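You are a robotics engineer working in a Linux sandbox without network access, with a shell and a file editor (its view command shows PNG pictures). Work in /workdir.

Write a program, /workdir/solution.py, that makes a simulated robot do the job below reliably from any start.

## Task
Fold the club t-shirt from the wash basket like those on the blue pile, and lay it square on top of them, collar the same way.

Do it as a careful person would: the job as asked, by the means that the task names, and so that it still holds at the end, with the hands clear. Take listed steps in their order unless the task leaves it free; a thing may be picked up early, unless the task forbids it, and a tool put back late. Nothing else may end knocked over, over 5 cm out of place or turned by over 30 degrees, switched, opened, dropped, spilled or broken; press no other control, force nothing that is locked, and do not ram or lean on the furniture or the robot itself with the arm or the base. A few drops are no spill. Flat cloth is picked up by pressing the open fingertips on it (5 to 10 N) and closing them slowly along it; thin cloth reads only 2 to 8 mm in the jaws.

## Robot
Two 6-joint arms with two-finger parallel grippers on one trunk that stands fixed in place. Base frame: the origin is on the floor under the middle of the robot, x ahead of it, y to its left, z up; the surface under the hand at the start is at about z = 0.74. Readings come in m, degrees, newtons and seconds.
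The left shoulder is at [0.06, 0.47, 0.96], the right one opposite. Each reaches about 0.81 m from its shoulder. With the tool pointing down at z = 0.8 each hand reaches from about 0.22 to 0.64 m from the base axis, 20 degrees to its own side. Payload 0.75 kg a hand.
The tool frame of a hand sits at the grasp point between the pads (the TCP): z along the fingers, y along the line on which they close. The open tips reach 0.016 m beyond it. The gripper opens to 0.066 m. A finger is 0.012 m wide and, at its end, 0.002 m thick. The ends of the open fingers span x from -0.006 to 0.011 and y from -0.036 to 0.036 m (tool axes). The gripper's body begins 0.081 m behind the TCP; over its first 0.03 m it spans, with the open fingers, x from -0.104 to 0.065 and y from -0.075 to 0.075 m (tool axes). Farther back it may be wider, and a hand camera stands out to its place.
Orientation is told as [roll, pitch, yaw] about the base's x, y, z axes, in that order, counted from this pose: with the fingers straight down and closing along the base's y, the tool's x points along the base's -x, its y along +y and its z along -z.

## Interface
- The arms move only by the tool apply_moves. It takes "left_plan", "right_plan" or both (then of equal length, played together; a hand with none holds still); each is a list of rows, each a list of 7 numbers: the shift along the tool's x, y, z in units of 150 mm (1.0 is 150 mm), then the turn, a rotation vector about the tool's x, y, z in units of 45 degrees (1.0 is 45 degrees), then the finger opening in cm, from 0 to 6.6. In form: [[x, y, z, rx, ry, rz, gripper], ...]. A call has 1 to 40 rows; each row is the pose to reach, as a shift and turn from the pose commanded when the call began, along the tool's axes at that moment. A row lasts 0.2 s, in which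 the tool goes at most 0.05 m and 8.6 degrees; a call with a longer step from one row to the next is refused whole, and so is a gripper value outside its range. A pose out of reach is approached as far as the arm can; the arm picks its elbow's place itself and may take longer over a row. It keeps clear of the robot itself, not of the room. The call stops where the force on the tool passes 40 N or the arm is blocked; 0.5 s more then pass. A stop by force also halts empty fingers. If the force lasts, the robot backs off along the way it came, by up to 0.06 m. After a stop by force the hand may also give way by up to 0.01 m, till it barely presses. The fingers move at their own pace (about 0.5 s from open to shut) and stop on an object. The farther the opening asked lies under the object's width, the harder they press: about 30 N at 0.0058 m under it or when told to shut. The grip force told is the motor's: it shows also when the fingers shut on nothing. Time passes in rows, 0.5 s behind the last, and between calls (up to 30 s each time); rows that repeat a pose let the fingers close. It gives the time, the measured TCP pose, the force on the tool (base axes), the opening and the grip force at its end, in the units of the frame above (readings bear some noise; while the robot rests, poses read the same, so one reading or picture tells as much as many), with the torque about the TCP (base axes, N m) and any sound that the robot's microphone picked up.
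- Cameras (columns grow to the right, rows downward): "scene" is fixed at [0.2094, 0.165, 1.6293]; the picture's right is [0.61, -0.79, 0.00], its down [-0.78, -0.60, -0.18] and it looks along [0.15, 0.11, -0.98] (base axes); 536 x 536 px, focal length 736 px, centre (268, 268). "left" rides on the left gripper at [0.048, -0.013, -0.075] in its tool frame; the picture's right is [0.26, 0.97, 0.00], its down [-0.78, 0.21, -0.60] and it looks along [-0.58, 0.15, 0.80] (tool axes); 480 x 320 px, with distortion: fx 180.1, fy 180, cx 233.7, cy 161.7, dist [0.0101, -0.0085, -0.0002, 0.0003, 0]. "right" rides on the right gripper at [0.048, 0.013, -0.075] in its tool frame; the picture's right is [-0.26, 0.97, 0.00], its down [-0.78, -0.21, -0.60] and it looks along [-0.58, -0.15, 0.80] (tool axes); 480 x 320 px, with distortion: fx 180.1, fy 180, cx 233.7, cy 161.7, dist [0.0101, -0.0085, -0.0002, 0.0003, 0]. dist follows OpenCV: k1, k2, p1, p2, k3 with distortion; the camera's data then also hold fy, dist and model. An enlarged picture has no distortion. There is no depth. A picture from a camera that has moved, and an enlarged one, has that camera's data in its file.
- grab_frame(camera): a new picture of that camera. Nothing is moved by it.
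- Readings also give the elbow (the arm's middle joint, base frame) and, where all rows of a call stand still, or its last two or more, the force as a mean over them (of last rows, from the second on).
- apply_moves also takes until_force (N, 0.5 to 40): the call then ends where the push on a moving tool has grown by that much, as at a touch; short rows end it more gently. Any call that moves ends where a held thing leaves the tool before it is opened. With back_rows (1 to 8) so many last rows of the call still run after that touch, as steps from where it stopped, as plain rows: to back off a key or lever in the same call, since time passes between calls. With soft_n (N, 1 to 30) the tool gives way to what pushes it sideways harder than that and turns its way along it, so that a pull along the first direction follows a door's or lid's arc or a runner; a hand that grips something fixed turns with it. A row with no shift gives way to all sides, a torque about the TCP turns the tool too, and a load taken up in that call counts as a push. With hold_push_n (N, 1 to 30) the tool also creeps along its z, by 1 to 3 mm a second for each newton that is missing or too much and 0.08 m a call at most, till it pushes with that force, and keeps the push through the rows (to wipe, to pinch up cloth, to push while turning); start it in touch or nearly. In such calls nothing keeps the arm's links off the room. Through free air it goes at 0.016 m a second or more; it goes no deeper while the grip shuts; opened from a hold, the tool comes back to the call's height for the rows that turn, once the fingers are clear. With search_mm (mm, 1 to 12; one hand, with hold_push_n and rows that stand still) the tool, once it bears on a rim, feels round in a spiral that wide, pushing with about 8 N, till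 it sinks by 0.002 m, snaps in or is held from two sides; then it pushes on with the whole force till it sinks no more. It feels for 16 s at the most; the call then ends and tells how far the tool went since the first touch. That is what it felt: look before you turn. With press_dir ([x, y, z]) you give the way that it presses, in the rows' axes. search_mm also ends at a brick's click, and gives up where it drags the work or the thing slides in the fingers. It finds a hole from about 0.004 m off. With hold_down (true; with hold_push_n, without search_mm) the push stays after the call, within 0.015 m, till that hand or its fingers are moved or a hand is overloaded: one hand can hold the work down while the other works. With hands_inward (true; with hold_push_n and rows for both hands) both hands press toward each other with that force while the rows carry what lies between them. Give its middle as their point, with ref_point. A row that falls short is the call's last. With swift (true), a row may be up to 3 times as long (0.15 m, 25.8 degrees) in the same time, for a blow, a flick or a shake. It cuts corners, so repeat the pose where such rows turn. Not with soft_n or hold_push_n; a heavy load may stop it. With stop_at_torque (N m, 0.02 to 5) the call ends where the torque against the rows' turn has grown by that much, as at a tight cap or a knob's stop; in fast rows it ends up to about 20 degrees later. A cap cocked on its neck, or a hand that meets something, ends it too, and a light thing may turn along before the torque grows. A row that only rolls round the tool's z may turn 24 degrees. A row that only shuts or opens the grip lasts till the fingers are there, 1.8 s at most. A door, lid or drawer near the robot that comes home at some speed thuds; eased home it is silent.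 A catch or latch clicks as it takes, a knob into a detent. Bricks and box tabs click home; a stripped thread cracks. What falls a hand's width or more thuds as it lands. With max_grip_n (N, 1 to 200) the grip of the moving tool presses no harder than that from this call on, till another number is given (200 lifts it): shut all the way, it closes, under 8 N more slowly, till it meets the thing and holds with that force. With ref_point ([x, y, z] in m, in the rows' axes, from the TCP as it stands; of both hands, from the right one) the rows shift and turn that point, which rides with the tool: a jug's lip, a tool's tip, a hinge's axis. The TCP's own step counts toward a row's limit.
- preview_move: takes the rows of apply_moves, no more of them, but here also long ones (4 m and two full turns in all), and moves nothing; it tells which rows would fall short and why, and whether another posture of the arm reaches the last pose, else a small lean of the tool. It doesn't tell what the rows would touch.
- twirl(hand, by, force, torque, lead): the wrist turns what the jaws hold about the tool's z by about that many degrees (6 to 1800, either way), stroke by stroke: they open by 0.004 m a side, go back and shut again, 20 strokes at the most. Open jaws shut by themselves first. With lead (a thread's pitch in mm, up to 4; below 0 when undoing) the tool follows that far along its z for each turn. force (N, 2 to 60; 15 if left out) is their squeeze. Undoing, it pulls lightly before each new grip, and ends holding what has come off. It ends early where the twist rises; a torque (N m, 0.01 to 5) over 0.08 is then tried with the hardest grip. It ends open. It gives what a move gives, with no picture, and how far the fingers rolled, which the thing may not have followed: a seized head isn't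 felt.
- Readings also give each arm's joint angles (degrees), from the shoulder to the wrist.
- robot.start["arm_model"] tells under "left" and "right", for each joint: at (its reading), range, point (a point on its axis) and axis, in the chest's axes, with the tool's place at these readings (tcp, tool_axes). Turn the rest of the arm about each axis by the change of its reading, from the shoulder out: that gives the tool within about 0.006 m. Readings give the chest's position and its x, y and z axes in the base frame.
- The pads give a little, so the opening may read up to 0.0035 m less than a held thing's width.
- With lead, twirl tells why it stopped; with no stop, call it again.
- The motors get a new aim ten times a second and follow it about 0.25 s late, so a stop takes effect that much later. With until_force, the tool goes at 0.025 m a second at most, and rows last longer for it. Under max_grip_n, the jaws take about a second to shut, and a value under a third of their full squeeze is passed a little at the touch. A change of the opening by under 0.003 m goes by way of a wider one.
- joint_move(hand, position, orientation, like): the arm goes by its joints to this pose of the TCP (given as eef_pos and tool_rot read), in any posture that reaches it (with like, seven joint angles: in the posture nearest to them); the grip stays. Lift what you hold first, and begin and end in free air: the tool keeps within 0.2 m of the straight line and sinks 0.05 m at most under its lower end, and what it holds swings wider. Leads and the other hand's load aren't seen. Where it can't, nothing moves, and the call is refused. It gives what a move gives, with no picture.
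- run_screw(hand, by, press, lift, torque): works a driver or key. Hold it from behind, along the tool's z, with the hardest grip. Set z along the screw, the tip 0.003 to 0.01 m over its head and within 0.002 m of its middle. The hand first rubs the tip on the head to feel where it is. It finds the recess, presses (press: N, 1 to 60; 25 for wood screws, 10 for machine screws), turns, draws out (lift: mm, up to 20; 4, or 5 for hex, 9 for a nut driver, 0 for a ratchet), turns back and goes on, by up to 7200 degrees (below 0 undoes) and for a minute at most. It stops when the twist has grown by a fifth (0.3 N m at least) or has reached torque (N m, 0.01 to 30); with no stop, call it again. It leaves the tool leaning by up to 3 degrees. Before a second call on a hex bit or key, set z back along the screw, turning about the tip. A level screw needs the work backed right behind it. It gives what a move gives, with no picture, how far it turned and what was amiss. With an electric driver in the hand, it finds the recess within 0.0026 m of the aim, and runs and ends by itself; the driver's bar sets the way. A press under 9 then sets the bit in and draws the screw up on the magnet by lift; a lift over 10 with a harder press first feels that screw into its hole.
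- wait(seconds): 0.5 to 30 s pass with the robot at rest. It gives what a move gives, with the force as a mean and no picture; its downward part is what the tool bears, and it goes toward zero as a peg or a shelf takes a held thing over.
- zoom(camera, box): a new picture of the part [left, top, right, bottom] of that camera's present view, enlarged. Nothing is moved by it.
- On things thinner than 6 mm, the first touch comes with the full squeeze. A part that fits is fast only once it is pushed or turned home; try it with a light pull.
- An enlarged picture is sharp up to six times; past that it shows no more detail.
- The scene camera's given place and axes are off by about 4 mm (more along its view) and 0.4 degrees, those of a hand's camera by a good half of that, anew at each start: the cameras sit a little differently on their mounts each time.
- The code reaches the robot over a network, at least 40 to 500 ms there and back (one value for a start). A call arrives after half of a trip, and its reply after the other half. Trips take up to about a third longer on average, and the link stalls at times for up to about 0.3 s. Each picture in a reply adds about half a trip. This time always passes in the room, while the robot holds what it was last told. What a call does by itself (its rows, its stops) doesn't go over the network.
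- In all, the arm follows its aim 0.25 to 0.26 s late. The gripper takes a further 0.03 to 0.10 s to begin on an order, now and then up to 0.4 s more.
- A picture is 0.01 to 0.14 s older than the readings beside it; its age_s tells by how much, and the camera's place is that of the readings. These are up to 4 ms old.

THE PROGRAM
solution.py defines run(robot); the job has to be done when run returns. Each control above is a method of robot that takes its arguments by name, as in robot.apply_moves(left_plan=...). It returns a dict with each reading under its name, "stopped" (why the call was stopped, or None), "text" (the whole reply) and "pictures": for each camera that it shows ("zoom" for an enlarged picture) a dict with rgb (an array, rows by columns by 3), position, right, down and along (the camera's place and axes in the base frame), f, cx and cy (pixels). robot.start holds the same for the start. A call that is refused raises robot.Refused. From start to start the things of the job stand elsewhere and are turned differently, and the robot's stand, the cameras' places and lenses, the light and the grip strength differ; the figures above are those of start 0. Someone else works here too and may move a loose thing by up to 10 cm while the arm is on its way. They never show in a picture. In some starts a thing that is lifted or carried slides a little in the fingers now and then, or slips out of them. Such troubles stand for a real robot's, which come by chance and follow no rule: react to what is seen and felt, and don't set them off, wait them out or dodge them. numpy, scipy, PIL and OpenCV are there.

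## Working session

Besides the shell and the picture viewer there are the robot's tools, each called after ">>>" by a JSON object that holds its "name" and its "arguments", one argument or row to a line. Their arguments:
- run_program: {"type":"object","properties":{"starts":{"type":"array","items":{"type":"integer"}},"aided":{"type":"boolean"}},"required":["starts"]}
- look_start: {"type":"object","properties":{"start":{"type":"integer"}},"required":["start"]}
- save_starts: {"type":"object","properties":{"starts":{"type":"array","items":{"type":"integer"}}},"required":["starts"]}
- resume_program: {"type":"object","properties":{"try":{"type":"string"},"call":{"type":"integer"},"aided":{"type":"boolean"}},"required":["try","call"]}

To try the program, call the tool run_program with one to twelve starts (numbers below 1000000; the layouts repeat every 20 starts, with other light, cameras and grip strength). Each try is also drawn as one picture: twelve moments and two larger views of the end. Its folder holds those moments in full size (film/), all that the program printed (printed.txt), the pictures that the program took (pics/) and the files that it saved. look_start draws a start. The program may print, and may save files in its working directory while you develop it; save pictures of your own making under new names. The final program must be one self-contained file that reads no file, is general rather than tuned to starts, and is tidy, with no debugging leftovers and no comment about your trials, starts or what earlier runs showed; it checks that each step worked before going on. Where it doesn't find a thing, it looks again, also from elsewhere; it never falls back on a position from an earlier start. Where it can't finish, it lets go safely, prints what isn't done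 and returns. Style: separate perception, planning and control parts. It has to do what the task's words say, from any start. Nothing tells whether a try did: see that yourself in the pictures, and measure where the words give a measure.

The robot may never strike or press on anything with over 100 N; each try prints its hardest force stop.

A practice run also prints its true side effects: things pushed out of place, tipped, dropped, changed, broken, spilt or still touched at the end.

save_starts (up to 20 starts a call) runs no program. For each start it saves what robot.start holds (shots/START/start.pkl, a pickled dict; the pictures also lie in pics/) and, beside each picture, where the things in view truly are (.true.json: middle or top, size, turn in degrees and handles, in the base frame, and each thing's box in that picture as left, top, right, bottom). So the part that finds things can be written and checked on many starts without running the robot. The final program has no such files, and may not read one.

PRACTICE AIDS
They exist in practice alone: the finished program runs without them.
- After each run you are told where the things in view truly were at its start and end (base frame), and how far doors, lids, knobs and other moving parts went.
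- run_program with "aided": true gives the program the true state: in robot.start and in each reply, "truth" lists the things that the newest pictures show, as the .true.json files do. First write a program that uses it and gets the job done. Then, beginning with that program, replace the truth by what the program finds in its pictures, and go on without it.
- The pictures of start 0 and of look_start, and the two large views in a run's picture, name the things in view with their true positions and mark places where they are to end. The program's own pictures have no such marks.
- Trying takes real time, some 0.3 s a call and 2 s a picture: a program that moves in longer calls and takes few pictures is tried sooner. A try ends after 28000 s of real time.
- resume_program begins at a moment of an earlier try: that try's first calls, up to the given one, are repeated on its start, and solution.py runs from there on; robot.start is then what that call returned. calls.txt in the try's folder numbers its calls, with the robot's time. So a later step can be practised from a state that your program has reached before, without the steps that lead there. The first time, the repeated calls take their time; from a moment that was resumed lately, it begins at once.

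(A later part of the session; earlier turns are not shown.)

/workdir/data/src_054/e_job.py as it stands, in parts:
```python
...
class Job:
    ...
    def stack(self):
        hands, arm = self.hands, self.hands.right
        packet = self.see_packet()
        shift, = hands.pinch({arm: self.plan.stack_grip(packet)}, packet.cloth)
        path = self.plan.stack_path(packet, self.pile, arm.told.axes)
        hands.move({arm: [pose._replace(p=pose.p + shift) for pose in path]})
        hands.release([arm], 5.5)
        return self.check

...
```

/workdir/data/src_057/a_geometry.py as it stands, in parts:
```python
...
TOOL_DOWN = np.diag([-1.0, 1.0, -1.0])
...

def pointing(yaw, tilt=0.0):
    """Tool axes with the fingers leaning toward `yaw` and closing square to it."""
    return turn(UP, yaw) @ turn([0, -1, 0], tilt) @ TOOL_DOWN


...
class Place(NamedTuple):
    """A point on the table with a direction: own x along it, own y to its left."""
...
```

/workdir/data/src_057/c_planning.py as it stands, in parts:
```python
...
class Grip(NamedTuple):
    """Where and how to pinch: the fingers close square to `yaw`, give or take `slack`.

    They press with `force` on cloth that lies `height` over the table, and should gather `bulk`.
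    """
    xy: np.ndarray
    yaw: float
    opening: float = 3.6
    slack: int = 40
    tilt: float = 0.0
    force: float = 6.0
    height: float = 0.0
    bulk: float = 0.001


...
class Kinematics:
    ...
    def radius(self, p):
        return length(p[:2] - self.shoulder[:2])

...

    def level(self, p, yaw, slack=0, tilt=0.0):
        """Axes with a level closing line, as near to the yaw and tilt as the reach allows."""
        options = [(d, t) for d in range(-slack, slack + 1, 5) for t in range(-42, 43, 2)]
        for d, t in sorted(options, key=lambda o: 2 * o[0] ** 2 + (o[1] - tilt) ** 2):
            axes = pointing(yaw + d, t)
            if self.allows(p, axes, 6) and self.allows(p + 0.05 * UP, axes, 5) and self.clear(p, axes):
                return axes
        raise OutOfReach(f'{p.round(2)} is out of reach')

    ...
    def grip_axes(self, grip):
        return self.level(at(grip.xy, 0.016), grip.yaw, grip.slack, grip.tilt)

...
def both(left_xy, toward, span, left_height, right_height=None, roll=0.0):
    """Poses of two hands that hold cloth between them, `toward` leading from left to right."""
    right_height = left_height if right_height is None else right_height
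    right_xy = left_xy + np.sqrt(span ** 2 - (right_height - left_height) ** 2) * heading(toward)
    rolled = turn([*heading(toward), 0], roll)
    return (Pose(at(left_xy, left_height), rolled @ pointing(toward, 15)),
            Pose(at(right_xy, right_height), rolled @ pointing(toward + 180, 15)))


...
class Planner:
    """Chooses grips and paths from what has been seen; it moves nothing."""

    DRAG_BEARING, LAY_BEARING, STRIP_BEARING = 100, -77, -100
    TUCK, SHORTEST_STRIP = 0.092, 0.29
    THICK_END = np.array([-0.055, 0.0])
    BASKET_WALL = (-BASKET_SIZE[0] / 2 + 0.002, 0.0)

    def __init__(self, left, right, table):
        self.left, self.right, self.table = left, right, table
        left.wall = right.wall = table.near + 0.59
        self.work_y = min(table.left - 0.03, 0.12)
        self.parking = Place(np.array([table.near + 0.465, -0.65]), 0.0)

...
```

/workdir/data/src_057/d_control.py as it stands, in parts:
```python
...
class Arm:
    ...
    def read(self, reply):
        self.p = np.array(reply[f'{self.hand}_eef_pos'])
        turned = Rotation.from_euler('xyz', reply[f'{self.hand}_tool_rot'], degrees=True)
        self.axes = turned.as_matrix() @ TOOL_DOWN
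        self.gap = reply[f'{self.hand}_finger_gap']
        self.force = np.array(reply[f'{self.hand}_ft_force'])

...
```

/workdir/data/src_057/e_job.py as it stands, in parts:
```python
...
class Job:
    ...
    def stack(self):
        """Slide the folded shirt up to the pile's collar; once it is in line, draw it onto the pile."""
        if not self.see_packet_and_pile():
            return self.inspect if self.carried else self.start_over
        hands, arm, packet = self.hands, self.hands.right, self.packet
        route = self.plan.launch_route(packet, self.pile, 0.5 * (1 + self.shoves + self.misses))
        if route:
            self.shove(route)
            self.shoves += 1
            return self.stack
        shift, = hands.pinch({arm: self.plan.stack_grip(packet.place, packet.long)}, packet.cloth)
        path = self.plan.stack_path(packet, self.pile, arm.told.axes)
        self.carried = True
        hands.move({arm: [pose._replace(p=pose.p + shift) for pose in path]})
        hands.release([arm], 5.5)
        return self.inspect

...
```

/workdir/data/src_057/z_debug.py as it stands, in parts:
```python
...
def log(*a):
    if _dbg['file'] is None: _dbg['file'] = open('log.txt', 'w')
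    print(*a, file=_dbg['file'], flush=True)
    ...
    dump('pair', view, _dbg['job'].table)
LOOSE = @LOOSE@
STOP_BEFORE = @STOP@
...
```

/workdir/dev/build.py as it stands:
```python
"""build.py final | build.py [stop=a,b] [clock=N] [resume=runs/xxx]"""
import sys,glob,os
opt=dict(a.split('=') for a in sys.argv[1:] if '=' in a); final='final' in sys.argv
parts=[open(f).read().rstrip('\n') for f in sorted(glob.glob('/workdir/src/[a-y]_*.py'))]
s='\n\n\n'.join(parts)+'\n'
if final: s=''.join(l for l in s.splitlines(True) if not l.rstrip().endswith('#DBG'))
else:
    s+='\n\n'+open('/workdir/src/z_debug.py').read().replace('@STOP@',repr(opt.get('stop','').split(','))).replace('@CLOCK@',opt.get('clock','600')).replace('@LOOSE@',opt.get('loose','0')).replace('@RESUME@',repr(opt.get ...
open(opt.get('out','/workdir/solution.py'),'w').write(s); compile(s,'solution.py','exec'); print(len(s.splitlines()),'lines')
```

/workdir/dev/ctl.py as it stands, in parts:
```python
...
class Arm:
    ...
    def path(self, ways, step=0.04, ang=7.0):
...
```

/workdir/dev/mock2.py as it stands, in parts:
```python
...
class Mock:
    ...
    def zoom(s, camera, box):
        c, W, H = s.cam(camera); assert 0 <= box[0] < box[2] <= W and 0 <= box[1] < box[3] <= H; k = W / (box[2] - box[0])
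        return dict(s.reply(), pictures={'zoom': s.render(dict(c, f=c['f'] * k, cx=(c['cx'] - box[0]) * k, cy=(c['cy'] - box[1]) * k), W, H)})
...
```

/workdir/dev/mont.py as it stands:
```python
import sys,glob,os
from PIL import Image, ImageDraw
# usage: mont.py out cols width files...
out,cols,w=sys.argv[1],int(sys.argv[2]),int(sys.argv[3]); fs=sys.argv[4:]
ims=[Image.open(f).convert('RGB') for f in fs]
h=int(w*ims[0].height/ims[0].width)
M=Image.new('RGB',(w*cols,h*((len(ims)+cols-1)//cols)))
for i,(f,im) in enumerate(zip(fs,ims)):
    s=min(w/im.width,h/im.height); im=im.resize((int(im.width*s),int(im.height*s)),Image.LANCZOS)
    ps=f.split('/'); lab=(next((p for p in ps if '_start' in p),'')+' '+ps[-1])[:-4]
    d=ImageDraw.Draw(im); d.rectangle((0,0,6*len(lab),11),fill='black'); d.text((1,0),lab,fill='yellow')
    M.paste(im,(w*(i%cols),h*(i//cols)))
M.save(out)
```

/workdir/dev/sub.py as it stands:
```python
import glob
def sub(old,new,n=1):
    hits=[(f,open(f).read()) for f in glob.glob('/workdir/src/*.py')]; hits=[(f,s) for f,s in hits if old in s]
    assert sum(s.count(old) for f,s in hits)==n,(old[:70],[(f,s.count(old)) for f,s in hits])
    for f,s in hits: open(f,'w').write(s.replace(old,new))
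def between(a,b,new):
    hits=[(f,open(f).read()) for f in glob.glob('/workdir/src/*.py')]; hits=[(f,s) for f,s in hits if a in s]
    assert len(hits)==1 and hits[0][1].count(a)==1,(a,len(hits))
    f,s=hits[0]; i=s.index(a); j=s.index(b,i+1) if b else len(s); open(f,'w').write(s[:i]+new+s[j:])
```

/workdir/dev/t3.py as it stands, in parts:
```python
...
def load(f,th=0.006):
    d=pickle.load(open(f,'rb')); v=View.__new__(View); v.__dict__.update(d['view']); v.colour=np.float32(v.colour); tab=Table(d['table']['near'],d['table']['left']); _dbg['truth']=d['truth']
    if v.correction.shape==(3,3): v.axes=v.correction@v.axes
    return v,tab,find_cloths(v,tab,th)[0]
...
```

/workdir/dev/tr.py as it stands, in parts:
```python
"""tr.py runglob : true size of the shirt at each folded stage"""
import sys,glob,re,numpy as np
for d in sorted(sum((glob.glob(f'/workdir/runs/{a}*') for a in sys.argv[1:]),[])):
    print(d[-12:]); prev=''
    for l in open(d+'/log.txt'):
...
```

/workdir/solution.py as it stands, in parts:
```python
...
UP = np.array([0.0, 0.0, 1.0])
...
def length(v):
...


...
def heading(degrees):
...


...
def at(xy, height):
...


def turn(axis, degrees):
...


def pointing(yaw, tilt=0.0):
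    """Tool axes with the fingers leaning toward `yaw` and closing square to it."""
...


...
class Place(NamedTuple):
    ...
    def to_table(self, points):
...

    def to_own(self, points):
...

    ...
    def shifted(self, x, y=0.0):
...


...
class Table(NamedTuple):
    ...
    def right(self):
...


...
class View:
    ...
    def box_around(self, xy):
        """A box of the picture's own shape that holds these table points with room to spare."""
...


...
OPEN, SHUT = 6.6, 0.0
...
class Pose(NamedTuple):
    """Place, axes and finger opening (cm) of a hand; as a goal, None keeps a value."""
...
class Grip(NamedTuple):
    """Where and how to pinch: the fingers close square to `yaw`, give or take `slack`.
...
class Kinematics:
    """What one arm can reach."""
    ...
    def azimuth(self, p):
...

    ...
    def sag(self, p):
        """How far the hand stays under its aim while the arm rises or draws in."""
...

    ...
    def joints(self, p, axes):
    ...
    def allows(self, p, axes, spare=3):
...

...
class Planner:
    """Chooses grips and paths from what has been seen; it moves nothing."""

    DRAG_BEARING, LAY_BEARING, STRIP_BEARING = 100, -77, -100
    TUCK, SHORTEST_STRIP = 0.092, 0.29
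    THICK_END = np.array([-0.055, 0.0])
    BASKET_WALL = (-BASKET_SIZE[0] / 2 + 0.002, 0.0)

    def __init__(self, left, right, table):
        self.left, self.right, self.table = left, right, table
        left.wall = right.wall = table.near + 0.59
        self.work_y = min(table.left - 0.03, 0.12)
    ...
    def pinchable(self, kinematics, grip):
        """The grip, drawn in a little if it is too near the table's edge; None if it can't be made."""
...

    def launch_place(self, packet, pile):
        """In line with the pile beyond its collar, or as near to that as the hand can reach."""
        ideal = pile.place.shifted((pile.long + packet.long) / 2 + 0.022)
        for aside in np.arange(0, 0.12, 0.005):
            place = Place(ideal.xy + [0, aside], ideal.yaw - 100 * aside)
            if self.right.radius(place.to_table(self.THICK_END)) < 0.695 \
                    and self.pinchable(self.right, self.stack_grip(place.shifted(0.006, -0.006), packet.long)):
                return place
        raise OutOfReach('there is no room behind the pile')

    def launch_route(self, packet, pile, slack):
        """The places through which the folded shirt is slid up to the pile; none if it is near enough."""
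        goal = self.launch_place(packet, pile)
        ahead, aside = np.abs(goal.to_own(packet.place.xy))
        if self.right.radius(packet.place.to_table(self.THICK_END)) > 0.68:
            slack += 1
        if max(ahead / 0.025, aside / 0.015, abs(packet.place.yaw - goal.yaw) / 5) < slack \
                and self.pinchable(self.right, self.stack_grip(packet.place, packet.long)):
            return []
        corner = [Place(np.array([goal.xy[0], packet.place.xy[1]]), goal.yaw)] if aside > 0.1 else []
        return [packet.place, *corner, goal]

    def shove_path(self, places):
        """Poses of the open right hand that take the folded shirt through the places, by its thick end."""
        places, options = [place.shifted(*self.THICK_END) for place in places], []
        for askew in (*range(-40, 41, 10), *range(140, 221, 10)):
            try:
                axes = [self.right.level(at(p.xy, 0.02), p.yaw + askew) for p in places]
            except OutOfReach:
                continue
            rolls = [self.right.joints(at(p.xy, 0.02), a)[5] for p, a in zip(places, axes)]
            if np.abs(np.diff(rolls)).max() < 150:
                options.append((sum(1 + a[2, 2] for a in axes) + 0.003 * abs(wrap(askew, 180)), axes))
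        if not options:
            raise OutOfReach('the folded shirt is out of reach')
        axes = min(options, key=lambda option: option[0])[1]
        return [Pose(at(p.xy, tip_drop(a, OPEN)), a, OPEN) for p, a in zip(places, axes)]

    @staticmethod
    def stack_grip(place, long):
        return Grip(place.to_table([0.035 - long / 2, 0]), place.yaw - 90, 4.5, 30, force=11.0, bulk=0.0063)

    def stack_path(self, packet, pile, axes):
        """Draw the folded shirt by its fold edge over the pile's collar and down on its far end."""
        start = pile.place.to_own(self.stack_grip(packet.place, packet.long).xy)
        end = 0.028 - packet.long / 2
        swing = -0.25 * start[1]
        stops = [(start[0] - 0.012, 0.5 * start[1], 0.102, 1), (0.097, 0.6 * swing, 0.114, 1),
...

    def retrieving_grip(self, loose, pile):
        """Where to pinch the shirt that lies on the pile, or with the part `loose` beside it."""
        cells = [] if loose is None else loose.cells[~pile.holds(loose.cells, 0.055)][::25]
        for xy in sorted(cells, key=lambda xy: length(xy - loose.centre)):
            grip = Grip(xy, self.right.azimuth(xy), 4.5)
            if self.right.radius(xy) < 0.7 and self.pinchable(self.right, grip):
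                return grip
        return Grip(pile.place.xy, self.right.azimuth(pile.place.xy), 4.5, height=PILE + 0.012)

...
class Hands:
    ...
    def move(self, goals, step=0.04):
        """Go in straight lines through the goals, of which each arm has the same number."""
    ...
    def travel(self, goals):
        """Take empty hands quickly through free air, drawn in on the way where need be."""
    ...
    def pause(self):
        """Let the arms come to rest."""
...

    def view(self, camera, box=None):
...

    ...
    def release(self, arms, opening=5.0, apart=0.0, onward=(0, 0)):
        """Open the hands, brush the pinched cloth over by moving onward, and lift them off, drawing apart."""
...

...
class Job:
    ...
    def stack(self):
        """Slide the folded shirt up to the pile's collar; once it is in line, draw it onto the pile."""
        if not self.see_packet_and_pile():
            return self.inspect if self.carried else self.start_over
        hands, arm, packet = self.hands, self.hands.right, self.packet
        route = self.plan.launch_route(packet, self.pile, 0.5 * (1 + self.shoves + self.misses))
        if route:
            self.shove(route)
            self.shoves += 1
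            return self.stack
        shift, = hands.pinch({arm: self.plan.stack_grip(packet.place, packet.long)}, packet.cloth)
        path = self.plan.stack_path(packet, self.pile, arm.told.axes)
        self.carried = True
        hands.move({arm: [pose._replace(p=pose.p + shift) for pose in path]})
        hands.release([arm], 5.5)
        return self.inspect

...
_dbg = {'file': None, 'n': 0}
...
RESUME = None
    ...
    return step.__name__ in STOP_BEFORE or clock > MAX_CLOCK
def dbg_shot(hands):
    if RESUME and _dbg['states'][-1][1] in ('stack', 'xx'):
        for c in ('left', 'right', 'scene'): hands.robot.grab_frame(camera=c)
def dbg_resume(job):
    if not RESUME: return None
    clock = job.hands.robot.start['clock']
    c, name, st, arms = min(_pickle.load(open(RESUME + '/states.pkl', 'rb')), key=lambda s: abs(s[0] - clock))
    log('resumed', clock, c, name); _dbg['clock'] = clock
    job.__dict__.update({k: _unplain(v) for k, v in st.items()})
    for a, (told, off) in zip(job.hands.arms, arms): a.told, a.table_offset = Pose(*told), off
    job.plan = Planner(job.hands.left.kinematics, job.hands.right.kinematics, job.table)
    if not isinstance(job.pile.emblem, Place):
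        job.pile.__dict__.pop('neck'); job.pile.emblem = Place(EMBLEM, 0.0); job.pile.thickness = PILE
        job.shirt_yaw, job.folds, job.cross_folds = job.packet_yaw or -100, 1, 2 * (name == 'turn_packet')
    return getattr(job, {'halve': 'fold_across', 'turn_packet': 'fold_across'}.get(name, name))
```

```bash
cd /workdir/dev && cat > /tmp/p4.py <<'EOF'
from sub import *
between('    def launch_place(self, packet, pile):', '    def shove_path', '''    def launch_route(self, packet, pile, slack):
        """The places through which the folded shirt is slid up to the pile's far corner; none if it is there."""
        beyond = (pile.long + packet.long) / 2 + 0.01
        goal = pile.place.shifted(beyond, beyond * np.tan(np.radians(self.DIAGONAL)))
        if max(length(goal.xy - packet.place.xy) / 0.025, abs(packet.place.yaw - goal.yaw) / 7) < slack \\
                and self.pinchable(self.right, self.stack_grip(packet)):
            return []
        return [packet.place, goal]

''')
between('''    @staticmethod
    def stack_grip''', '    def retrieving_grip', '''    def stack_grip(self, packet):
        """The corner where the folds meet, so that all the layers hang together there."""
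        corner = np.array([0.035, 0.028]) - np.array([packet.long, packet.wide]) / 2
        return Grip(packet.place.to_table(corner), packet.place.yaw + self.DIAGONAL - 90, 4.0, 30,
                    force=9.0, bulk=0.003)

    def stack_path(self, packet, pile, axes):
        """Draw the folded shirt along its diagonal onto the pile, so that no edge meets a step head-on."""
        grip, way = self.stack_grip(packet).xy, heading(self.DIAGONAL)
        start, end = pile.place.to_own(grip), packet.place.to_own(grip) + 0.008 * way
        stops = [(start - 0.01 * way, 0.088, 1), (end + 0.2 * way, 0.098, 1), (end + 0.12 * way, 0.095, 0.7),
                 (end + 0.01 * way, 0.088, 0.25), (end, 0.072, 0.25)]
        axes = turn(UP, pile.place.yaw - packet.place.yaw) @ axes
        poses = []
        for own, height, rising in stops:
            xy = pile.place.to_table(own)
            poses.append(Pose(at(xy, height + rising * self.right.sag(xy)), axes))
        return poses

''')
sub('self.plan.stack_grip(packet.place, packet.long)', 'self.plan.stack_grip(packet)')
sub('DRAG_BEARING, LAY_BEARING, STRIP_BEARING = 100, -77, -100', 'DRAG_BEARING, LAY_BEARING, STRIP_BEARING, DIAGONAL = 100, -77, -100, 35')
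sub('''        hands.move({arm: [pose._replace(p=pose.p + shift) for pose in path]})
        hands.release([arm], 5.5)
''', '''        if RESUME: path = dbg_transfer(hands, path, shift)  #DBG
        hands.move({arm: [pose._replace(p=pose.p + shift) for pose in path]})
        hands.release([arm], 5.0)
        if RESUME: dbg_side(hands)  #DBG
''')
between('def dbg_shot(hands):', 'def dbg_resume', '''def dbg_shot(hands): pass
def dbg_side(hands):
    if 'side' not in _dbg:
        k = hands.left.kinematics; p = at((0.33, -0.16), 0.2)
        hands.travel({hands.left: Pose(p, pointing(k.azimuth(p), 105), OPEN)}); hands.pause()
        v = hands.view('left'); c = _dbg['job'].pile.place
        _dbg['side'] = v.box_around(c.to_table([(-.15, -.15), (.33, .2), (-.15, .2), (.33, -.15)]))
        b = _dbg['side']; d = min(12, b[1]); _dbg['side'] = [b[0], b[1] - d, b[2], b[3] - d]
    hands.robot.zoom(camera='left', box=_dbg['side'])
def dbg_transfer(hands, path, shift):
    dbg_side(hands)
    for pose in path[:-1]:
        hands.move({hands.right: [pose._replace(p=pose.p + shift)]}); dbg_side(hands)
    return path[-1:]
''')
sub('''    job.plan = Planner(job.hands.left.kinematics, job.hands.right.kinematics, job.table)
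''', '''    job.plan = Planner(job.hands.left.kinematics, job.hands.right.kinematics, job.table); _dbg['job'] = job
''')
EOF
PYTHONPATH=. python3 /tmp/p4.py && cd .. && python3 dev/build.py loose=1.5 clock=560 && python3 -W ignore dev/mock2.py 12 0 1 && grep -A14 "STEP stack" /tmp/mock12/log.txt | grep -v -e regis -e follow | cut -c1-150 | tail -24
cat > /tmp/t.py <<'EOF'
import runpy,numpy as np
S=runpy.run_path('/workdir/solution.py'); globals().update(S)
k=Kinematics('left'); p=at((0.33,-0.16),0.2); A=pointing(k.azimuth(p),105); print(k.azimuth(p),k.joints(p,A),k.allows(p,A)); print(A@[-.58,.15,.8], p+A@[.048,-.013,-.075])
EOF
python3 /tmp/t.py
```

```text
1823 lines
12 state 8 time 221 basket [0.004 0.003]
0 state 8 time 242 basket [0.001 0.001]
1 state 8 time 242 basket [0.001 0.   ]
STEP stack at 188.79999999999998
  190.7 r [ 0.311 -0.535  1.466] e[0 0 0] F[0 0 0] tilt 65 gap 66.0 q[39  2 82  0 98 39] t0
NOTE rel [-59 392] -0.6

  193.6 r [ 0.311 -0.499  0.876] e[0 0 0] F[0 0 0] tilt 0 gap 66.0 q[39  2 82  0 98 39] t0
  194.7 r [ 0.311 -0.499  0.806] e[0 0 0] F[0 0 0] tilt 0 gap 66.0 q[39  2 82  0 98 39] t0
  195.8 r [ 0.311 -0.499  0.785] e[0 0 0] F[0 0 0] tilt 0 gap 66.0 q[39  2 82  0 98 39] t0
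  196.9 r [ 0.311 -0.499  0.766] e[0 0 0] F[ 0  0 10] tilt 0 gap 66.0 q[39  2 82  0 98 39] t0
  197.8 r [ 0.311 -0.499  0.768] e[0 0 0] F[0 0 7] tilt 0 gap 66.0 q[39  2 82  0 98 39] t0
  201.1 r [ 0.619 -0.714  0.769] e[0 0 0] F[0 0 5] tilt 8 gap 66.0 q[39  2 82  0 98 39] t0
  202.6 r [ 0.619 -0.714  0.879] e[0 0 0] F[0 0 0] tilt 8 gap 66.0 q[39  2 82  0 98 39] t0
STEP stack at 202.6
  205.5 r [ 0.297 -0.575  1.466] e[0 0 0] F[0 0 0] tilt 65 gap 66.0 q[39  2 82  0 98 39] t0
NOTE rel [243 173] 0.3

  208.0 r [ 0.59  -0.793  0.882] e[0 0 0] F[0 0 0] tilt 12 gap 40.0 q[39  2 82  0 98 39] t0
  209.1 r [ 0.59  -0.793  0.812] e[0 0 0] F[0 0 0] tilt 12 gap 40.0 q[39  2 82  0 98 39] t0
shift right [0.006 0.01 ] 0.007
  210.4 r [ 0.596 -0.783  0.773] e[0 0 0] F[0 0 0] tilt 12 gap 40.0 q[39  2 82  0 98 39] t0
  211.5 r [ 0.596 -0.783  0.754] e[0 0 0] F[ 0  0 37] tilt 12 gap 40.0 q[39  2 82  0 98 39] t0
  212.4 r [ 0.596 -0.783  0.765] e[0 0 0] F[ 0  0 12] tilt 12 gap 40.0 q[39  2 82  0 98 39] t0
  213.3 r [ 0.596 -0.783  0.765] e[0 0 0] F[ 0  0 12] tilt 12 gap 7.0 q[39  2 82  0 98 39] t0
  216.6 r [ 0.361 -0.955  0.819] e[0 0 0] F[0 0 0] tilt 12 gap 7.0 q[39  2 82  0 98 39] t0
-66.80140948635182 [-66.801  52.646  80.794 180.     58.441 180.   ] False
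[ 0.383 -0.513  0.767] [ 0.294 -0.11   0.874]
```

```bash
cd /workdir/dev && python3 - <<'EOF'
from sub import *
sub('p = at((0.33, -0.16), 0.2)', 'p = at((0.26, -0.05), 0.22)')
sub('pointing(k.azimuth(p), 105)', 'pointing(k.azimuth(p), 14)')
EOF
cd .. && python3 dev/build.py loose=1.5 clock=560 stop=start_over resume=runs/057_start222 && sed -i 's/at((0.33,-0.16),0.2)/at((0.26,-0.05),0.22)/; s/,105)/,14)/' /tmp/t.py && python3 /tmp/t.py
```

```text
1823 lines
-68.96248897457819 [-68.962  32.15   63.3    -0.     70.55   -0.   ] True
[ 0.412 -0.652 -0.636] [0.225 0.006 1.021]
```

>>> {"name": "resume_program", "arguments": {
  "try": "057_start222",
  "call": 202,
  "aided": true
}}

```text
start 222: the program ran to its end; ended at 432 s after 43 calls; force stops 0; side effects: none; picture: runs/058_start222/film.png
truly, at the start (base frame, m): blue club t-shirt middle [0.466, -0.097, 0.776], its own corners (two of the hem, then the upper outer ends) [[0.449, -0.137, 0.746], [0.445, -0.078, 0.745], [0.414, -0.022, 0.745], [0.515, -0.134, 0.745]], the middle of its top edge [0.463, -0.033, 0.769], 20% lying open; wash basket middle [0.456, -0.099, 0.77], turned -75.0 degrees
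truly, at the end (base frame, m): blue club t-shirt middle [0.436, -0.841, 0.786], its own corners (two of the hem, then the upper outer ends) [[0.449, -0.746, 0.771], [0.484, -0.862, 0.804], [0.462, -0.795, 0.792], [0.507, -0.851, 0.811]], the middle of its top edge [0.537, -0.853, 0.802], 26% lying open
```

```bash
cd /workdir; cat > dev/tf.sh <<'EOF'
d=$(ls -d runs/$1_*| head -1)
awk '/STEP stack/{buf=""} {buf=buf"\n"$0} /FOLDED \|top/{print buf; exit}' $d/log.txt | grep -v -e register -e follow | cut -c1-140; python3 dev/tr.py $1
z=$(for j in $d/pics/*_zoom.json; do python3 -c "import json,sys; d=json.load(open('$j')); print('$j'[:-5]+'.png' if d['position'][1]>-0.1 else '')"; done)
python3 dev/mont.py /tmp/m.png 4 440 $(ls $d/d*_pair.png | tail -1) $(ls $d/d*_close.png | tail -1) $z $d/d*_top.png
EOF
bash dev/tf.sh 058
```

```text
STEP stack at 394.0
  397.1 r [ 0.294 -0.582  1.466] e[ 2 -5 -3] F[0 0 3] tilt 65 gap 65.8 q[-27 -14  33   1  96 162] t4
NOTE rel [230 168] 1.1
TRUE [[0.668, -0.651, 0.755], [0.66, -0.767, 0.751], [0.686, -0.649, 0.758], [0.684, -0.77, 0.741]] neck [0.761, -0.711, 0.742] top 0.785 bo
  402.0 r [ 0.58  -0.785  0.882] e[ -1   4 -14] F[-5  3 -1] tilt 8 gap 39.7 q[-30  58  32  -3  84  23] t3
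  403.1 r [ 0.58  -0.785  0.812] e[ 0  4 -7] F[1 0 1] tilt 8 gap 39.7 q[-30  60  41  -3  73  23] t1
shift right [0.008 0.008] 0.033
  404.7 r [ 0.588 -0.78   0.779] e[-6 -1 -7] F[-5  2  3] tilt 8 gap 39.7 q[-30  63  40  -3  70  24] t5
  405.7 r [ 0.594 -0.776  0.764] e[-5 -6  5] F[-6  3 12] tilt 8 gap 39.1 q[-30  65  39  -3  70  25] t12
  411.4 r [ 0.594 -0.776  0.764] e[1 0 4] F[0 0 9] tilt 8 gap 4.1 q[-29  65  38  -4  70  25] t71
  414.4 l [ 0.26 -0.05  0.96] e[-9  2 -6] F[-2  3 -1] tilt 14 gap 66.1 q[70 33 64  0 72  0] t32
  417.5 r [ 0.58  -0.783  0.857] e[ -5   6 -31] F[ 1  0 -1] tilt 8 gap 3.8 q[-30  59  39  -3  78  25] t17
  419.0 r [ 0.528 -0.825  0.866] e[ -4   1 -25] F[ 4 -3 -1] tilt 8 gap 3.8 q[-36  51  50  -3  73  19] t16
  420.6 r [ 0.463 -0.872  0.854] e[ -3   6 -22] F[ 4 -3  0] tilt 8 gap 3.8 q[-44  46  62  -2  67  10] t16
  422.1 r [ 0.374 -0.936  0.835] e[ -1   4 -14] F[ 1 -2  0] tilt 8 gap 4.1 q[-56  46  65   0  63  -2] t20
  423.3 r [ 0.366 -0.942  0.819] e[ 4  4 -3] F[2 0 1] tilt 8 gap 4.1 q[-57  46  66   0  61  -3] t9
  425.4 r [ 0.366 -0.942  0.939] e[ -2   5 -26] F[ 0  1 -1] tilt 8 gap 50.5 q[-57  41  55   0  79  -3] t18
STEP inspect at 425.4
  428.7 l [0.25 0.6  1.07] e[ 5 -2  1] F[1 0 1] tilt 0 gap 36.0 q[-33 -23 111   0  93  -4] t3
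  428.7 r [ 0.282 -0.604  1.466] e[ 3 -3 -4] F[ 0  0 -4] tilt 65 gap 66.1 q[-32 -13  32   0  98 163] t3
FOLDED |top [ 0.409 -0.883] 17.0|L 0.264 W 0.208 b 0.027 d 0.037|em [  5 -10] -11 wr 7.7 TRUE [[0.449, -0.746, 0.771], [0.484, -0.862, 0.804
058_start222
   pair     [ 0.344 -0.49 ] yaw 3 sides [172 180 169 208] top 0.785 neck (110,-2) H (18,60) (6,-55) S (36,61) (32,-59)
   pair     [ 0.651 -0.712] yaw 1 sides [173 181 170 209] top 0.785 neck (110,-2) H (19,61) (8,-55) S (37,62) (32,-59)
   |top     [ 0.434 -0.845] yaw 16 sides [215 163 166 161] top 0.82 neck (97,-35) H (41,91) (43,-30) S (40,41) (68,-25)
```

View /tmp/m.png

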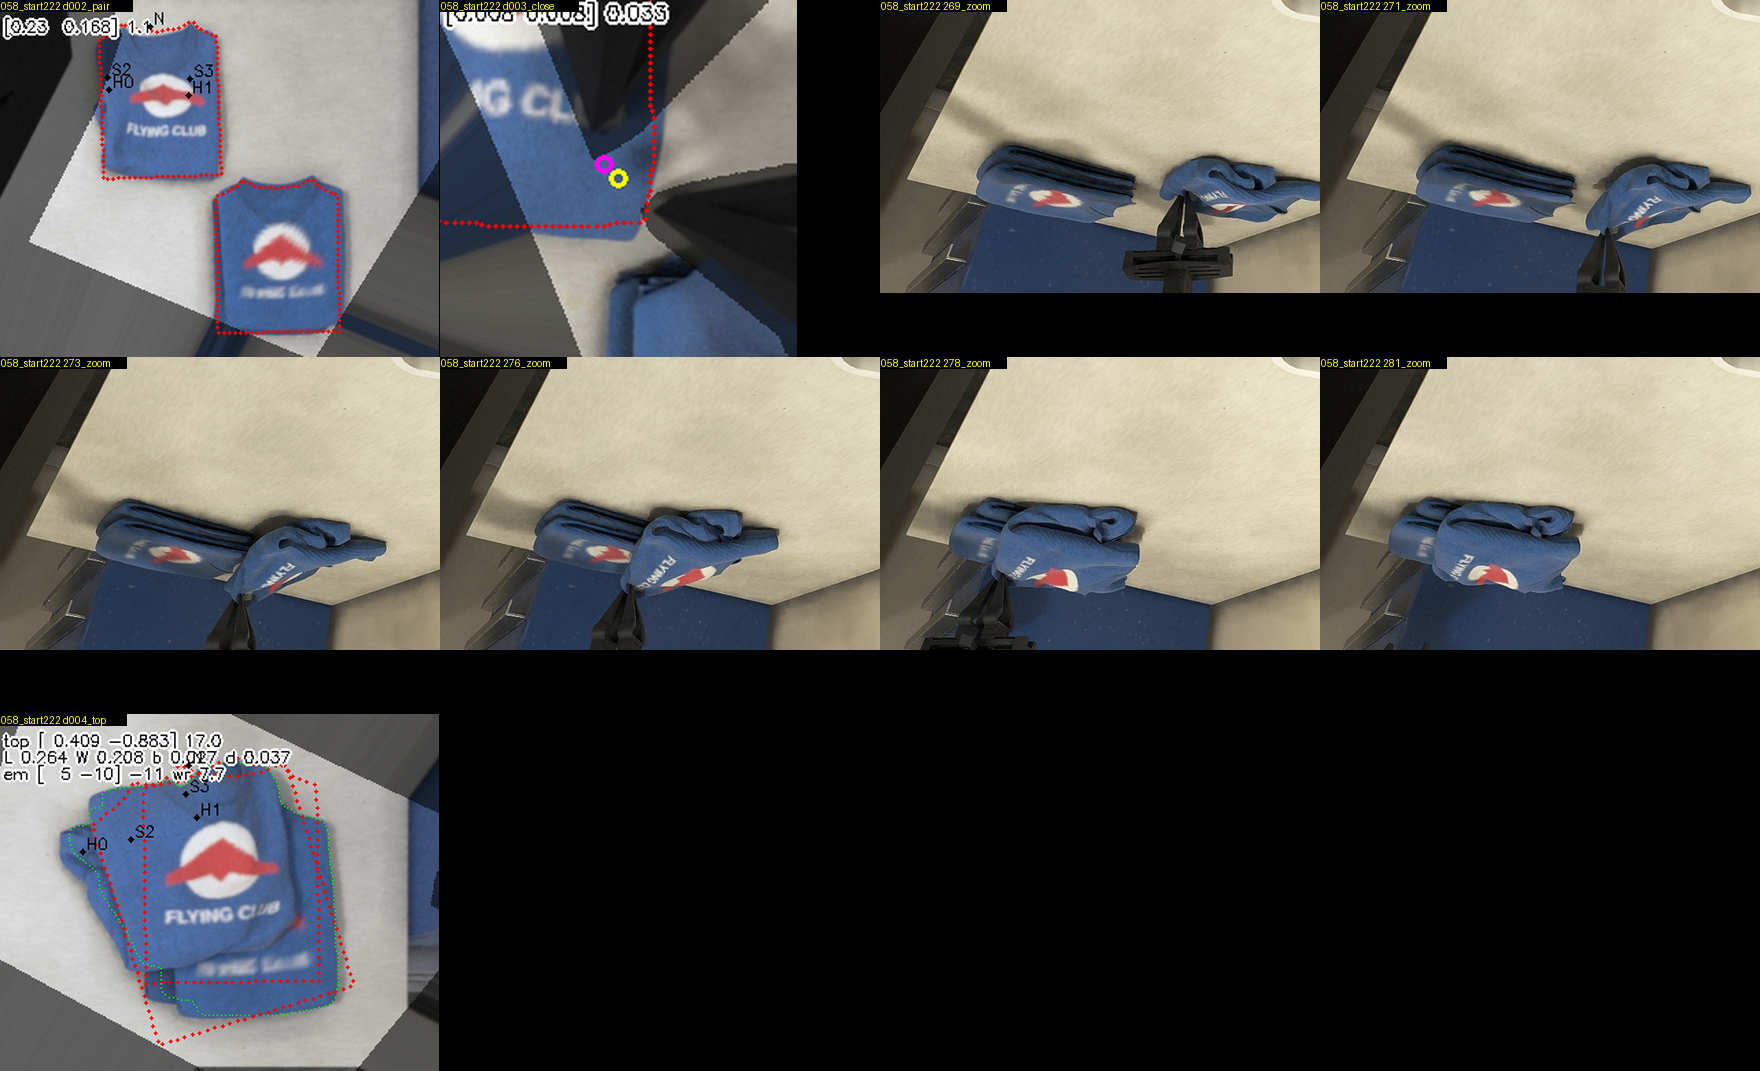

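```bash
cd /workdir/dev; cat > /tmp/p5.py <<'EOF'
from sub import *
between('    def launch_route(self, packet, pile, slack):', '    def shove_path', '''    def launch_route(self, packet, pile, slack):
        """The places through which the folded shirt is slid up to the pile's collar; none if it is there."""
        goal = pile.place.shifted((pile.long + packet.long) / 2 + 0.022)
        ahead, aside = np.abs(goal.to_own(packet.place.xy))
        if max(ahead / 0.025, aside / 0.015, abs(packet.place.yaw - goal.yaw) / 5) < slack \\
                and self.pinchable(self.right, self.stack_grip(packet)):
            return []
        corner = [Place(np.array([goal.xy[0], packet.place.xy[1]]), goal.yaw)] if aside > 0.1 else []
        return [packet.place, *corner, goal]

''')
between('''    def stack_grip''', '    def retrieving_grip', '''    @staticmethod
    def stack_grip(packet):
        """The middle of the fold edge, with the fingers leaning so that the outer one scoops it up."""
        return Grip(packet.place.to_table([X['inside'] - packet.long / 2, 0]), packet.place.yaw - 90, X['open'], 10,
                    roll=X['roll'], force=X['force'], bulk=0.003)

    def stack_path(self, packet, pile, axes):
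        """Draw the folded shirt by its fold edge over the pile's collar and down on its far end."""
        start = pile.place.to_own(self.stack_grip(packet).xy)
        end = X['end'] - packet.long / 2
        swing = -0.25 * start[1]
        H = X['h']
        stops = [(start[0] - 0.008, 0.5 * start[1], H[0], 1), (0.09, 0.6 * swing, H[1], 1),
                 (0.017, swing, H[2], 1), (end + 0.048, 0.6 * swing, H[3], 0.5),
                 (end, 0.2 * swing, H[4], 0.25), (end, 0.2 * swing, H[5], 0.25)]
        axes = turn(UP, pile.place.yaw - packet.place.yaw) @ axes
        poses = []
        for x, y, height, rising in stops:
            xy = pile.place.to_table([x, y])
            poses.append(Pose(at(xy, height + rising * self.right.sag(xy)), axes))
        return poses

''')
sub('DRAG_BEARING, LAY_BEARING, STRIP_BEARING, DIAGONAL = 100, -77, -100, 35', 'DRAG_BEARING, LAY_BEARING, STRIP_BEARING = 100, -77, -100')
sub('''    tilt: float = 0.0
    force''', '''    tilt: float = 0.0
    roll: float = 0.0
    force''')
sub('''    def level(self, p, yaw, slack=0, tilt=0.0):
        """Axes with a level closing line, as near to the yaw and tilt as the reach allows."""''', '''    def level(self, p, yaw, slack=0, tilt=0.0, roll=0.0):
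        """Axes whose closing line is level but for the roll, as near to the yaw and tilt as the reach allows."""''')
sub('            axes = pointing(yaw + d, t)\n', '            axes = pointing(yaw + d, t, roll)\n')
sub('grip.yaw, grip.slack, grip.tilt)', 'grip.yaw, grip.slack, grip.tilt, grip.roll)')
sub('''def pointing(yaw, tilt=0.0):
    """Tool axes with the fingers leaning toward `yaw` and closing square to it."""
    return turn(UP, yaw) @ turn([0, -1, 0], tilt) @ TOOL_DOWN''', '''def pointing(yaw, tilt=0.0, roll=0.0):
    """Tool axes with the fingers closing square to `yaw`, tilted toward it and rolled to its left."""
    return turn(UP, yaw) @ turn([1, 0, 0], roll) @ turn([0, -1, 0], tilt) @ TOOL_DOWN''')
sub('''    rolled = turn([*heading(toward), 0], roll)
    return (Pose(at(left_xy, left_height), rolled @ pointing(toward, 15)),
            Pose(at(right_xy, right_height), rolled @ pointing(toward + 180, 15)))''', '''    return (Pose(at(left_xy, left_height), pointing(toward, 15, roll)),
            Pose(at(right_xy, right_height), pointing(toward + 180, 15, -roll)))''')
sub('THICK_END = np.array([-0.055, 0.0])', 'THICK_END = np.array([-0.06, 0.0])')
sub('LOOSE = @LOOSE@', 'X = dict(@X@)\nLOOSE = @LOOSE@')
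sub("0.5 * (1 + self.shoves + self.misses))", "0.5 * (1 + self.shoves + self.misses))\n        if RESUME and self.shoves: route = []  #DBG")
s=open('build.py').read().replace(".replace('@CLOCK@'",".replace('@X@',open('/workdir/dev/X.txt').read()).replace('@CLOCK@'"); open('build.py','w').write(s)
s=open('mont.py').read(); print(s)
EOF
PYTHONPATH=. python3 /tmp/p5.py && cd .. && echo "inside=.014, open=4.4, roll=20, force=7.0, end=.012, h=(.102,.114,.122,.117,.094,.076)" > dev/X.txt && python3 dev/build.py loose=1.5 clock=560 && python3 -W ignore dev/mock2.py 12 0 && grep -A14 "STEP stack" /tmp/mock12/log.txt | grep -v -e regis -e follow | cut -c1-90 | tail -16; python3 dev/build.py loose=1.5 clock=560 stop=start_over resume=runs/057_start222
```

```text
import sys,glob,os
from PIL import Image, ImageDraw
# usage: mont.py out cols width files...
out,cols,w=sys.argv[1],int(sys.argv[2]),int(sys.argv[3]); fs=sys.argv[4:]
ims=[Image.open(f).convert('RGB') for f in fs]
h=int(w*ims[0].height/ims[0].width)
M=Image.new('RGB',(w*cols,h*((len(ims)+cols-1)//cols)))
for i,(f,im) in enumerate(zip(fs,ims)):
    s=min(w/im.width,h/im.height); im=im.resize((int(im.width*s),int(im.height*s)),Image.LANCZOS)
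    ps=f.split('/'); lab=(next((p for p in ps if '_start' in p),'')+' '+ps[-1])[:-4]
    d=ImageDraw.Draw(im); d.rectangle((0,0,6*len(lab),11),fill='black'); d.text((1,0),lab,fill='yellow')
    M.paste(im,(w*(i%cols),h*(i//cols)))
M.save(out)

1830 lines
stack: the folded shirt is out of reach
stack: the folded shirt is out of reach
stack: the folded shirt is out of reach
stack: the folded shirt is out of reach
stack: the folded shirt is out of reach
stack: the folded shirt is out of reach
stack: the folded shirt is out of reach
stack: the folded shirt is out of reach
stack: the folded shirt is out of reach
12 state 7 time 192 basket [0.004 0.003]
0 state 8 time 243 basket [0.001 0.001]
NOTE rel [-60 392] -0.4

SETBACK the folded shirt is out of reach
STEP stack at 191.6
NOTE rel [-60 392] -0.4

SETBACK the folded shirt is out of reach
STEP stack at 191.6
NOTE rel [-60 392] -0.4

SETBACK the folded shirt is out of reach
STEP stack at 191.6
NOTE rel [-60 392] -0.4

SETBACK the folded shirt is out of reach
END 191.6 the shirt is not folded on the pile
1830 lines
```

```bash
cd /workdir && cat > /tmp/t.py <<'EOF'
import runpy,numpy as np
S=runpy.run_path('/workdir/solution.py'); globals().update(S)
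k=Kinematics('right')
for r in np.arange(.58,.75,.02):
    p=at((.06+r,-.47),.018)
    print(round(r,2),[(t,k.joints(p,pointing(0,t))[1:3].round().astype(int).tolist()) for t in range(0,56,6) if k.joints(p,pointing(0,t)) is not None])
EOF
python3 /tmp/t.py; python3 -c "
import pickle; s=pickle.load(open('/workdir/shots/2/start.pkl','rb')); print([j['range'] for j in s['arm_model']['right']['joints']] if 'joints' in s['arm_model']['right'] else s['arm_model']['right'])"
```

```text
0.58 [(0, [62, 45]), (6, [57, 57]), (12, [52, 66]), (18, [49, 74]), (24, [47, 80]), (30, [45, 86]), (36, [44, 91]), (42, [44, 95]), (48, [44, 99]), (54, [46, 102])]
0.6 [(0, [71, 27]), (6, [62, 45]), (12, [57, 57]), (18, [53, 66]), (24, [50, 73]), (30, [48, 80]), (36, [47, 85]), (42, [47, 90]), (48, [47, 93]), (54, [48, 96])]
0.62 [(6, [71, 28]), (12, [62, 46]), (18, [57, 57]), (24, [54, 66]), (30, [52, 73]), (36, [50, 79]), (42, [49, 84]), (48, [49, 88]), (54, [50, 91])]
0.64 [(12, [71, 29]), (18, [63, 46]), (24, [58, 57]), (30, [55, 65]), (36, [53, 71]), (42, [52, 77]), (48, [52, 81]), (54, [53, 85])]
0.66 [(18, [71, 29]), (24, [64, 45]), (30, [60, 56]), (36, [57, 63]), (42, [56, 70]), (48, [55, 74]), (54, [55, 78])]
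0.68 [(24, [72, 28]), (30, [65, 44]), (36, [62, 54]), (42, [60, 61]), (48, [59, 67]), (54, [58, 71])]
0.7 [(30, [74, 26]), (36, [67, 42]), (42, [64, 52]), (48, [63, 58]), (54, [62, 63])]
0.72 [(42, [70, 39]), (48, [68, 48]), (54, [66, 54])]
0.74 [(48, [75, 32]), (54, [72, 42])]
{'at': [29.6, -7.13, 0.0, 99.64, 0.01, 88.69, 29.48], 'range': [[-175.0, 175.0], [-104.0, 70.0], [0.0, 0.0], [2.0, 178.0], [-175.0, 175.0], [-105.0, 126.0], [-175.0, 175.0]], 'point': [[0.06, -0.47, -0.0481], [0.06, -0.47, 0.0], [0.06, -0.47, 0.0], [0.079, -0.4592, 0.3051], [0.2527, -0.3605, 0.2963], [0.3396, -0.3111, 0.292], [0.3377, -0.3122, 0.1873]], 'axis': [[0.0, 0.0, 1.0], [-0.494, 0.8695, 0.0], [0.0, 0.0, 0.0], [-0.494, 0.8695, 0.0], [0.8686, 0.4935, -0.0437], [-0.494, 0.8695, 0.0002], [-0.0182, -0.0102, -0.9998]], 'slides': [False, False, False, False, False, False, False], 'tcp': [0.336, -0.3132, 0.0923], 'tool_axes': [[-0.9998, -0.0012, 0.0174], [-0.0014, 0.9999, -0.0101], [-0.0174, -0.0102, -0.9998]]}
```

```bash
cd /workdir/dev && cat > /tmp/p6.py <<'EOF'
from sub import *
sub('''        goal = pile.place.shifted((pile.long + packet.long) / 2 + 0.022)
''', '''        goal = pile.place.shifted((pile.long + packet.long) / 2 + 0.025)
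        while self.right.radius(goal.to_table(self.THICK_END)) > 0.688 and goal.xy[1] < -0.5:
            goal = Place(goal.xy + [0, 0.003], goal.yaw - 0.3)
''')
sub('THICK_END = np.array([-0.06, 0.0])', 'THICK_END = np.array([-0.062, 0.0])')
s=open('mont.py').read().replace("ims=[Image.open(f).convert('RGB') for f in fs]","ims=[Image.open(f).convert('RGB').rotate(180*bool(os.environ.get('FLIP') and 'zoom' in f)) for f in fs]"); open('mont.py','w').write(s)
s=open('tf.sh').read().replace("python3 dev/mont.py /tmp/m.png 4 440","FLIP=1 python3 dev/mont.py /tmp/m.png 5 340").replace("| cut -c1-140","-e TRUE -e ' l .0' -e 1.466 | cut -c1-100; grep -h 'FOLDED' $d/log.txt | cut -c1-100"); open('tf.sh','w').write(s)
EOF
PYTHONPATH=. python3 /tmp/p6.py && cd .. && python3 dev/build.py loose=1.5 clock=560 && python3 -W ignore dev/mock2.py 12 && grep -A14 "STEP stack" /tmp/mock12/log.txt | grep -v -e regis -e follow | cut -c1-70 | tail -12; python3 dev/build.py loose=1.5 clock=560 stop=start_over resume=runs/057_start222
```

```text
1832 lines
12 state 8 time 222 basket [0.004 0.003]
STEP stack at 204.39999999999998
  207.3 r [ 0.286 -0.597  1.466] e[0 0 0] F[0 0 0] tilt 65 gap 66.0 q[
NOTE rel [261  34] -2.8

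  209.6 r [ 0.588 -0.859  0.888] e[0 0 0] F[0 0 0] tilt 23 gap 44.0 q[
  210.7 r [ 0.588 -0.859  0.818] e[0 0 0] F[0 0 0] tilt 23 gap 44.0 q[
shift right [0.004 0.006] 0.027
  212.0 r [ 0.592 -0.853  0.779] e[0 0 0] F[0 0 0] tilt 23 gap 44.0 q[
  213.1 r [ 0.592 -0.853  0.761] e[0 0 0] F[ 0  0 23] tilt 23 gap 44.0
  214.0 r [ 0.592 -0.853  0.767] e[0 0 0] F[0 0 9] tilt 23 gap 44.0 q[
  214.9 r [ 0.592 -0.853  0.767] e[0 0 0] F[0 0 9] tilt 23 gap 7.0 q[3
  218.0 r [ 0.33  -0.897  0.822] e[0 0 0] F[0 0 0] tilt 23 gap 7.0 q[3
1832 lines
```

>>> {"name": "resume_program", "arguments": {
  "try": "057_start222",
  "call": 202,
  "aided": true
}}

```text
start 222: the program ran to its end; ended at 436 s after 46 calls; force stops 0; side effects: none; picture: runs/059_start222/film.png
truly, at the start (base frame, m): blue club t-shirt middle [0.466, -0.097, 0.776], its own corners (two of the hem, then the upper outer ends) [[0.449, -0.137, 0.746], [0.445, -0.078, 0.745], [0.414, -0.022, 0.745], [0.515, -0.134, 0.745]], the middle of its top edge [0.463, -0.033, 0.769], 20% lying open; wash basket middle [0.456, -0.099, 0.77], turned -75.0 degrees
truly, at the end (base frame, m): blue club t-shirt middle [0.438, -0.887, 0.797], its own corners (two of the hem, then the upper outer ends) [[0.483, -0.82, 0.808], [0.462, -0.936, 0.803], [0.479, -0.837, 0.815], [0.486, -0.939, 0.807]], the middle of its top edge [0.528, -0.92, 0.784], 24% lying open
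```

```bash
cd /workdir; bash dev/tf.sh 059
```

```text
STEP stack at 396.3
NOTE rel [255  35] 3.9
  403.9 r [ 0.585 -0.864  0.888] e[ -3   2 -17] F[-5  4  0] tilt 23 gap 43.8 q[-38  57  37   5  66  
  404.9 r [ 0.585 -0.864  0.818] e[-1  1 -8] F[ 0 -1  0] tilt 23 gap 43.8 q[-38  59  44   5  55  47]
shift right [ 0.01  -0.004] 0.039
  406.6 r [ 0.596 -0.87   0.787] e[ -7   2 -13] F[-3  2  0] tilt 23 gap 43.8 q[-38  66  37   5  56  
  407.6 r [ 0.601 -0.87   0.772] e[-5 -2 -4] F[0 0 2] tilt 25 gap 43.8 q[-38  66  38   4  52  48] t1
  408.5 r [ 0.601 -0.87   0.769] e[-5 -2 -1] F[-1  2  5] tilt 25 gap 43.5 q[-38  66  38   4  51  48]
  414.2 r [ 0.601 -0.87   0.769] e[-5 -1 -6] F[-2  0  4] tilt 25 gap 7.0 q[-38  66  39   5  51  48] 
  417.1 l [ 0.26 -0.05  0.96] e[-5 -1 -7] F[-2  2  0] tilt 14 gap 66.1 q[70 34 62  0 73  0] t33
  420.3 r [ 0.587 -0.883  0.875] e[ -5   9 -34] F[ 0  0 -1] tilt 25 gap 6.4 q[-38  60  37   3  62  5
  421.7 r [ 0.528 -0.902  0.885] e[ -5   2 -26] F[ 4 -4 -1] tilt 25 gap 6.4 q[-44  49  54   6  55  4
  423.1 r [ 0.455 -0.906  0.89 ] e[ -2   3 -22] F[ 3 -2  0] tilt 25 gap 6.4 q[-50  38  73  10  48  3
  424.5 r [ 0.386 -0.904  0.87 ] e[ -1   4 -19] F[ 1 -2 -1] tilt 25 gap 6.4 q[-56  32  88  15  40  2
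  425.9 r [ 0.338 -0.902  0.84 ] e[  0   5 -16] F[ 2 -2  0] tilt 25 gap 6.4 q[-62  30  97  21  34  1
  427.0 r [ 0.338 -0.902  0.822] e[ 1  4 -2] F[0 0 1] tilt 25 gap 6.4 q[-62  30  98  23  32  12] t7
  428.9 r [ 0.338 -0.902  0.942] e[ -2   5 -22] F[-1  0 -2] tilt 25 gap 49.9 q[-62  21  91  16  50  
STEP inspect at 428.9
FOLDED |top [ 0.41  -0.895] -6.9|L 0.269 W 0.169 b 0.018 d 0.017|em [ -1 -22] -6 wr 1.5 TRUE [[0.483
059_start222
   pair     [ 0.344 -0.49 ] yaw 3 sides [172 180 169 208] top 0.785 neck (110,-2) H (18,60) (6,-55) S (36,61) (32,-59)
   pair     [ 0.678 -0.844] yaw 4 sides [173 181 169 207] top 0.785 neck (110,-2) H (19,61) (8,-54) S (37,62) (32,-58)
   |top     [ 0.438 -0.891] yaw -11 sides [172 178 164 178] top 0.827 neck (93,-12) H (31,78) (31,-40) S (30,61) (55,-38)
```

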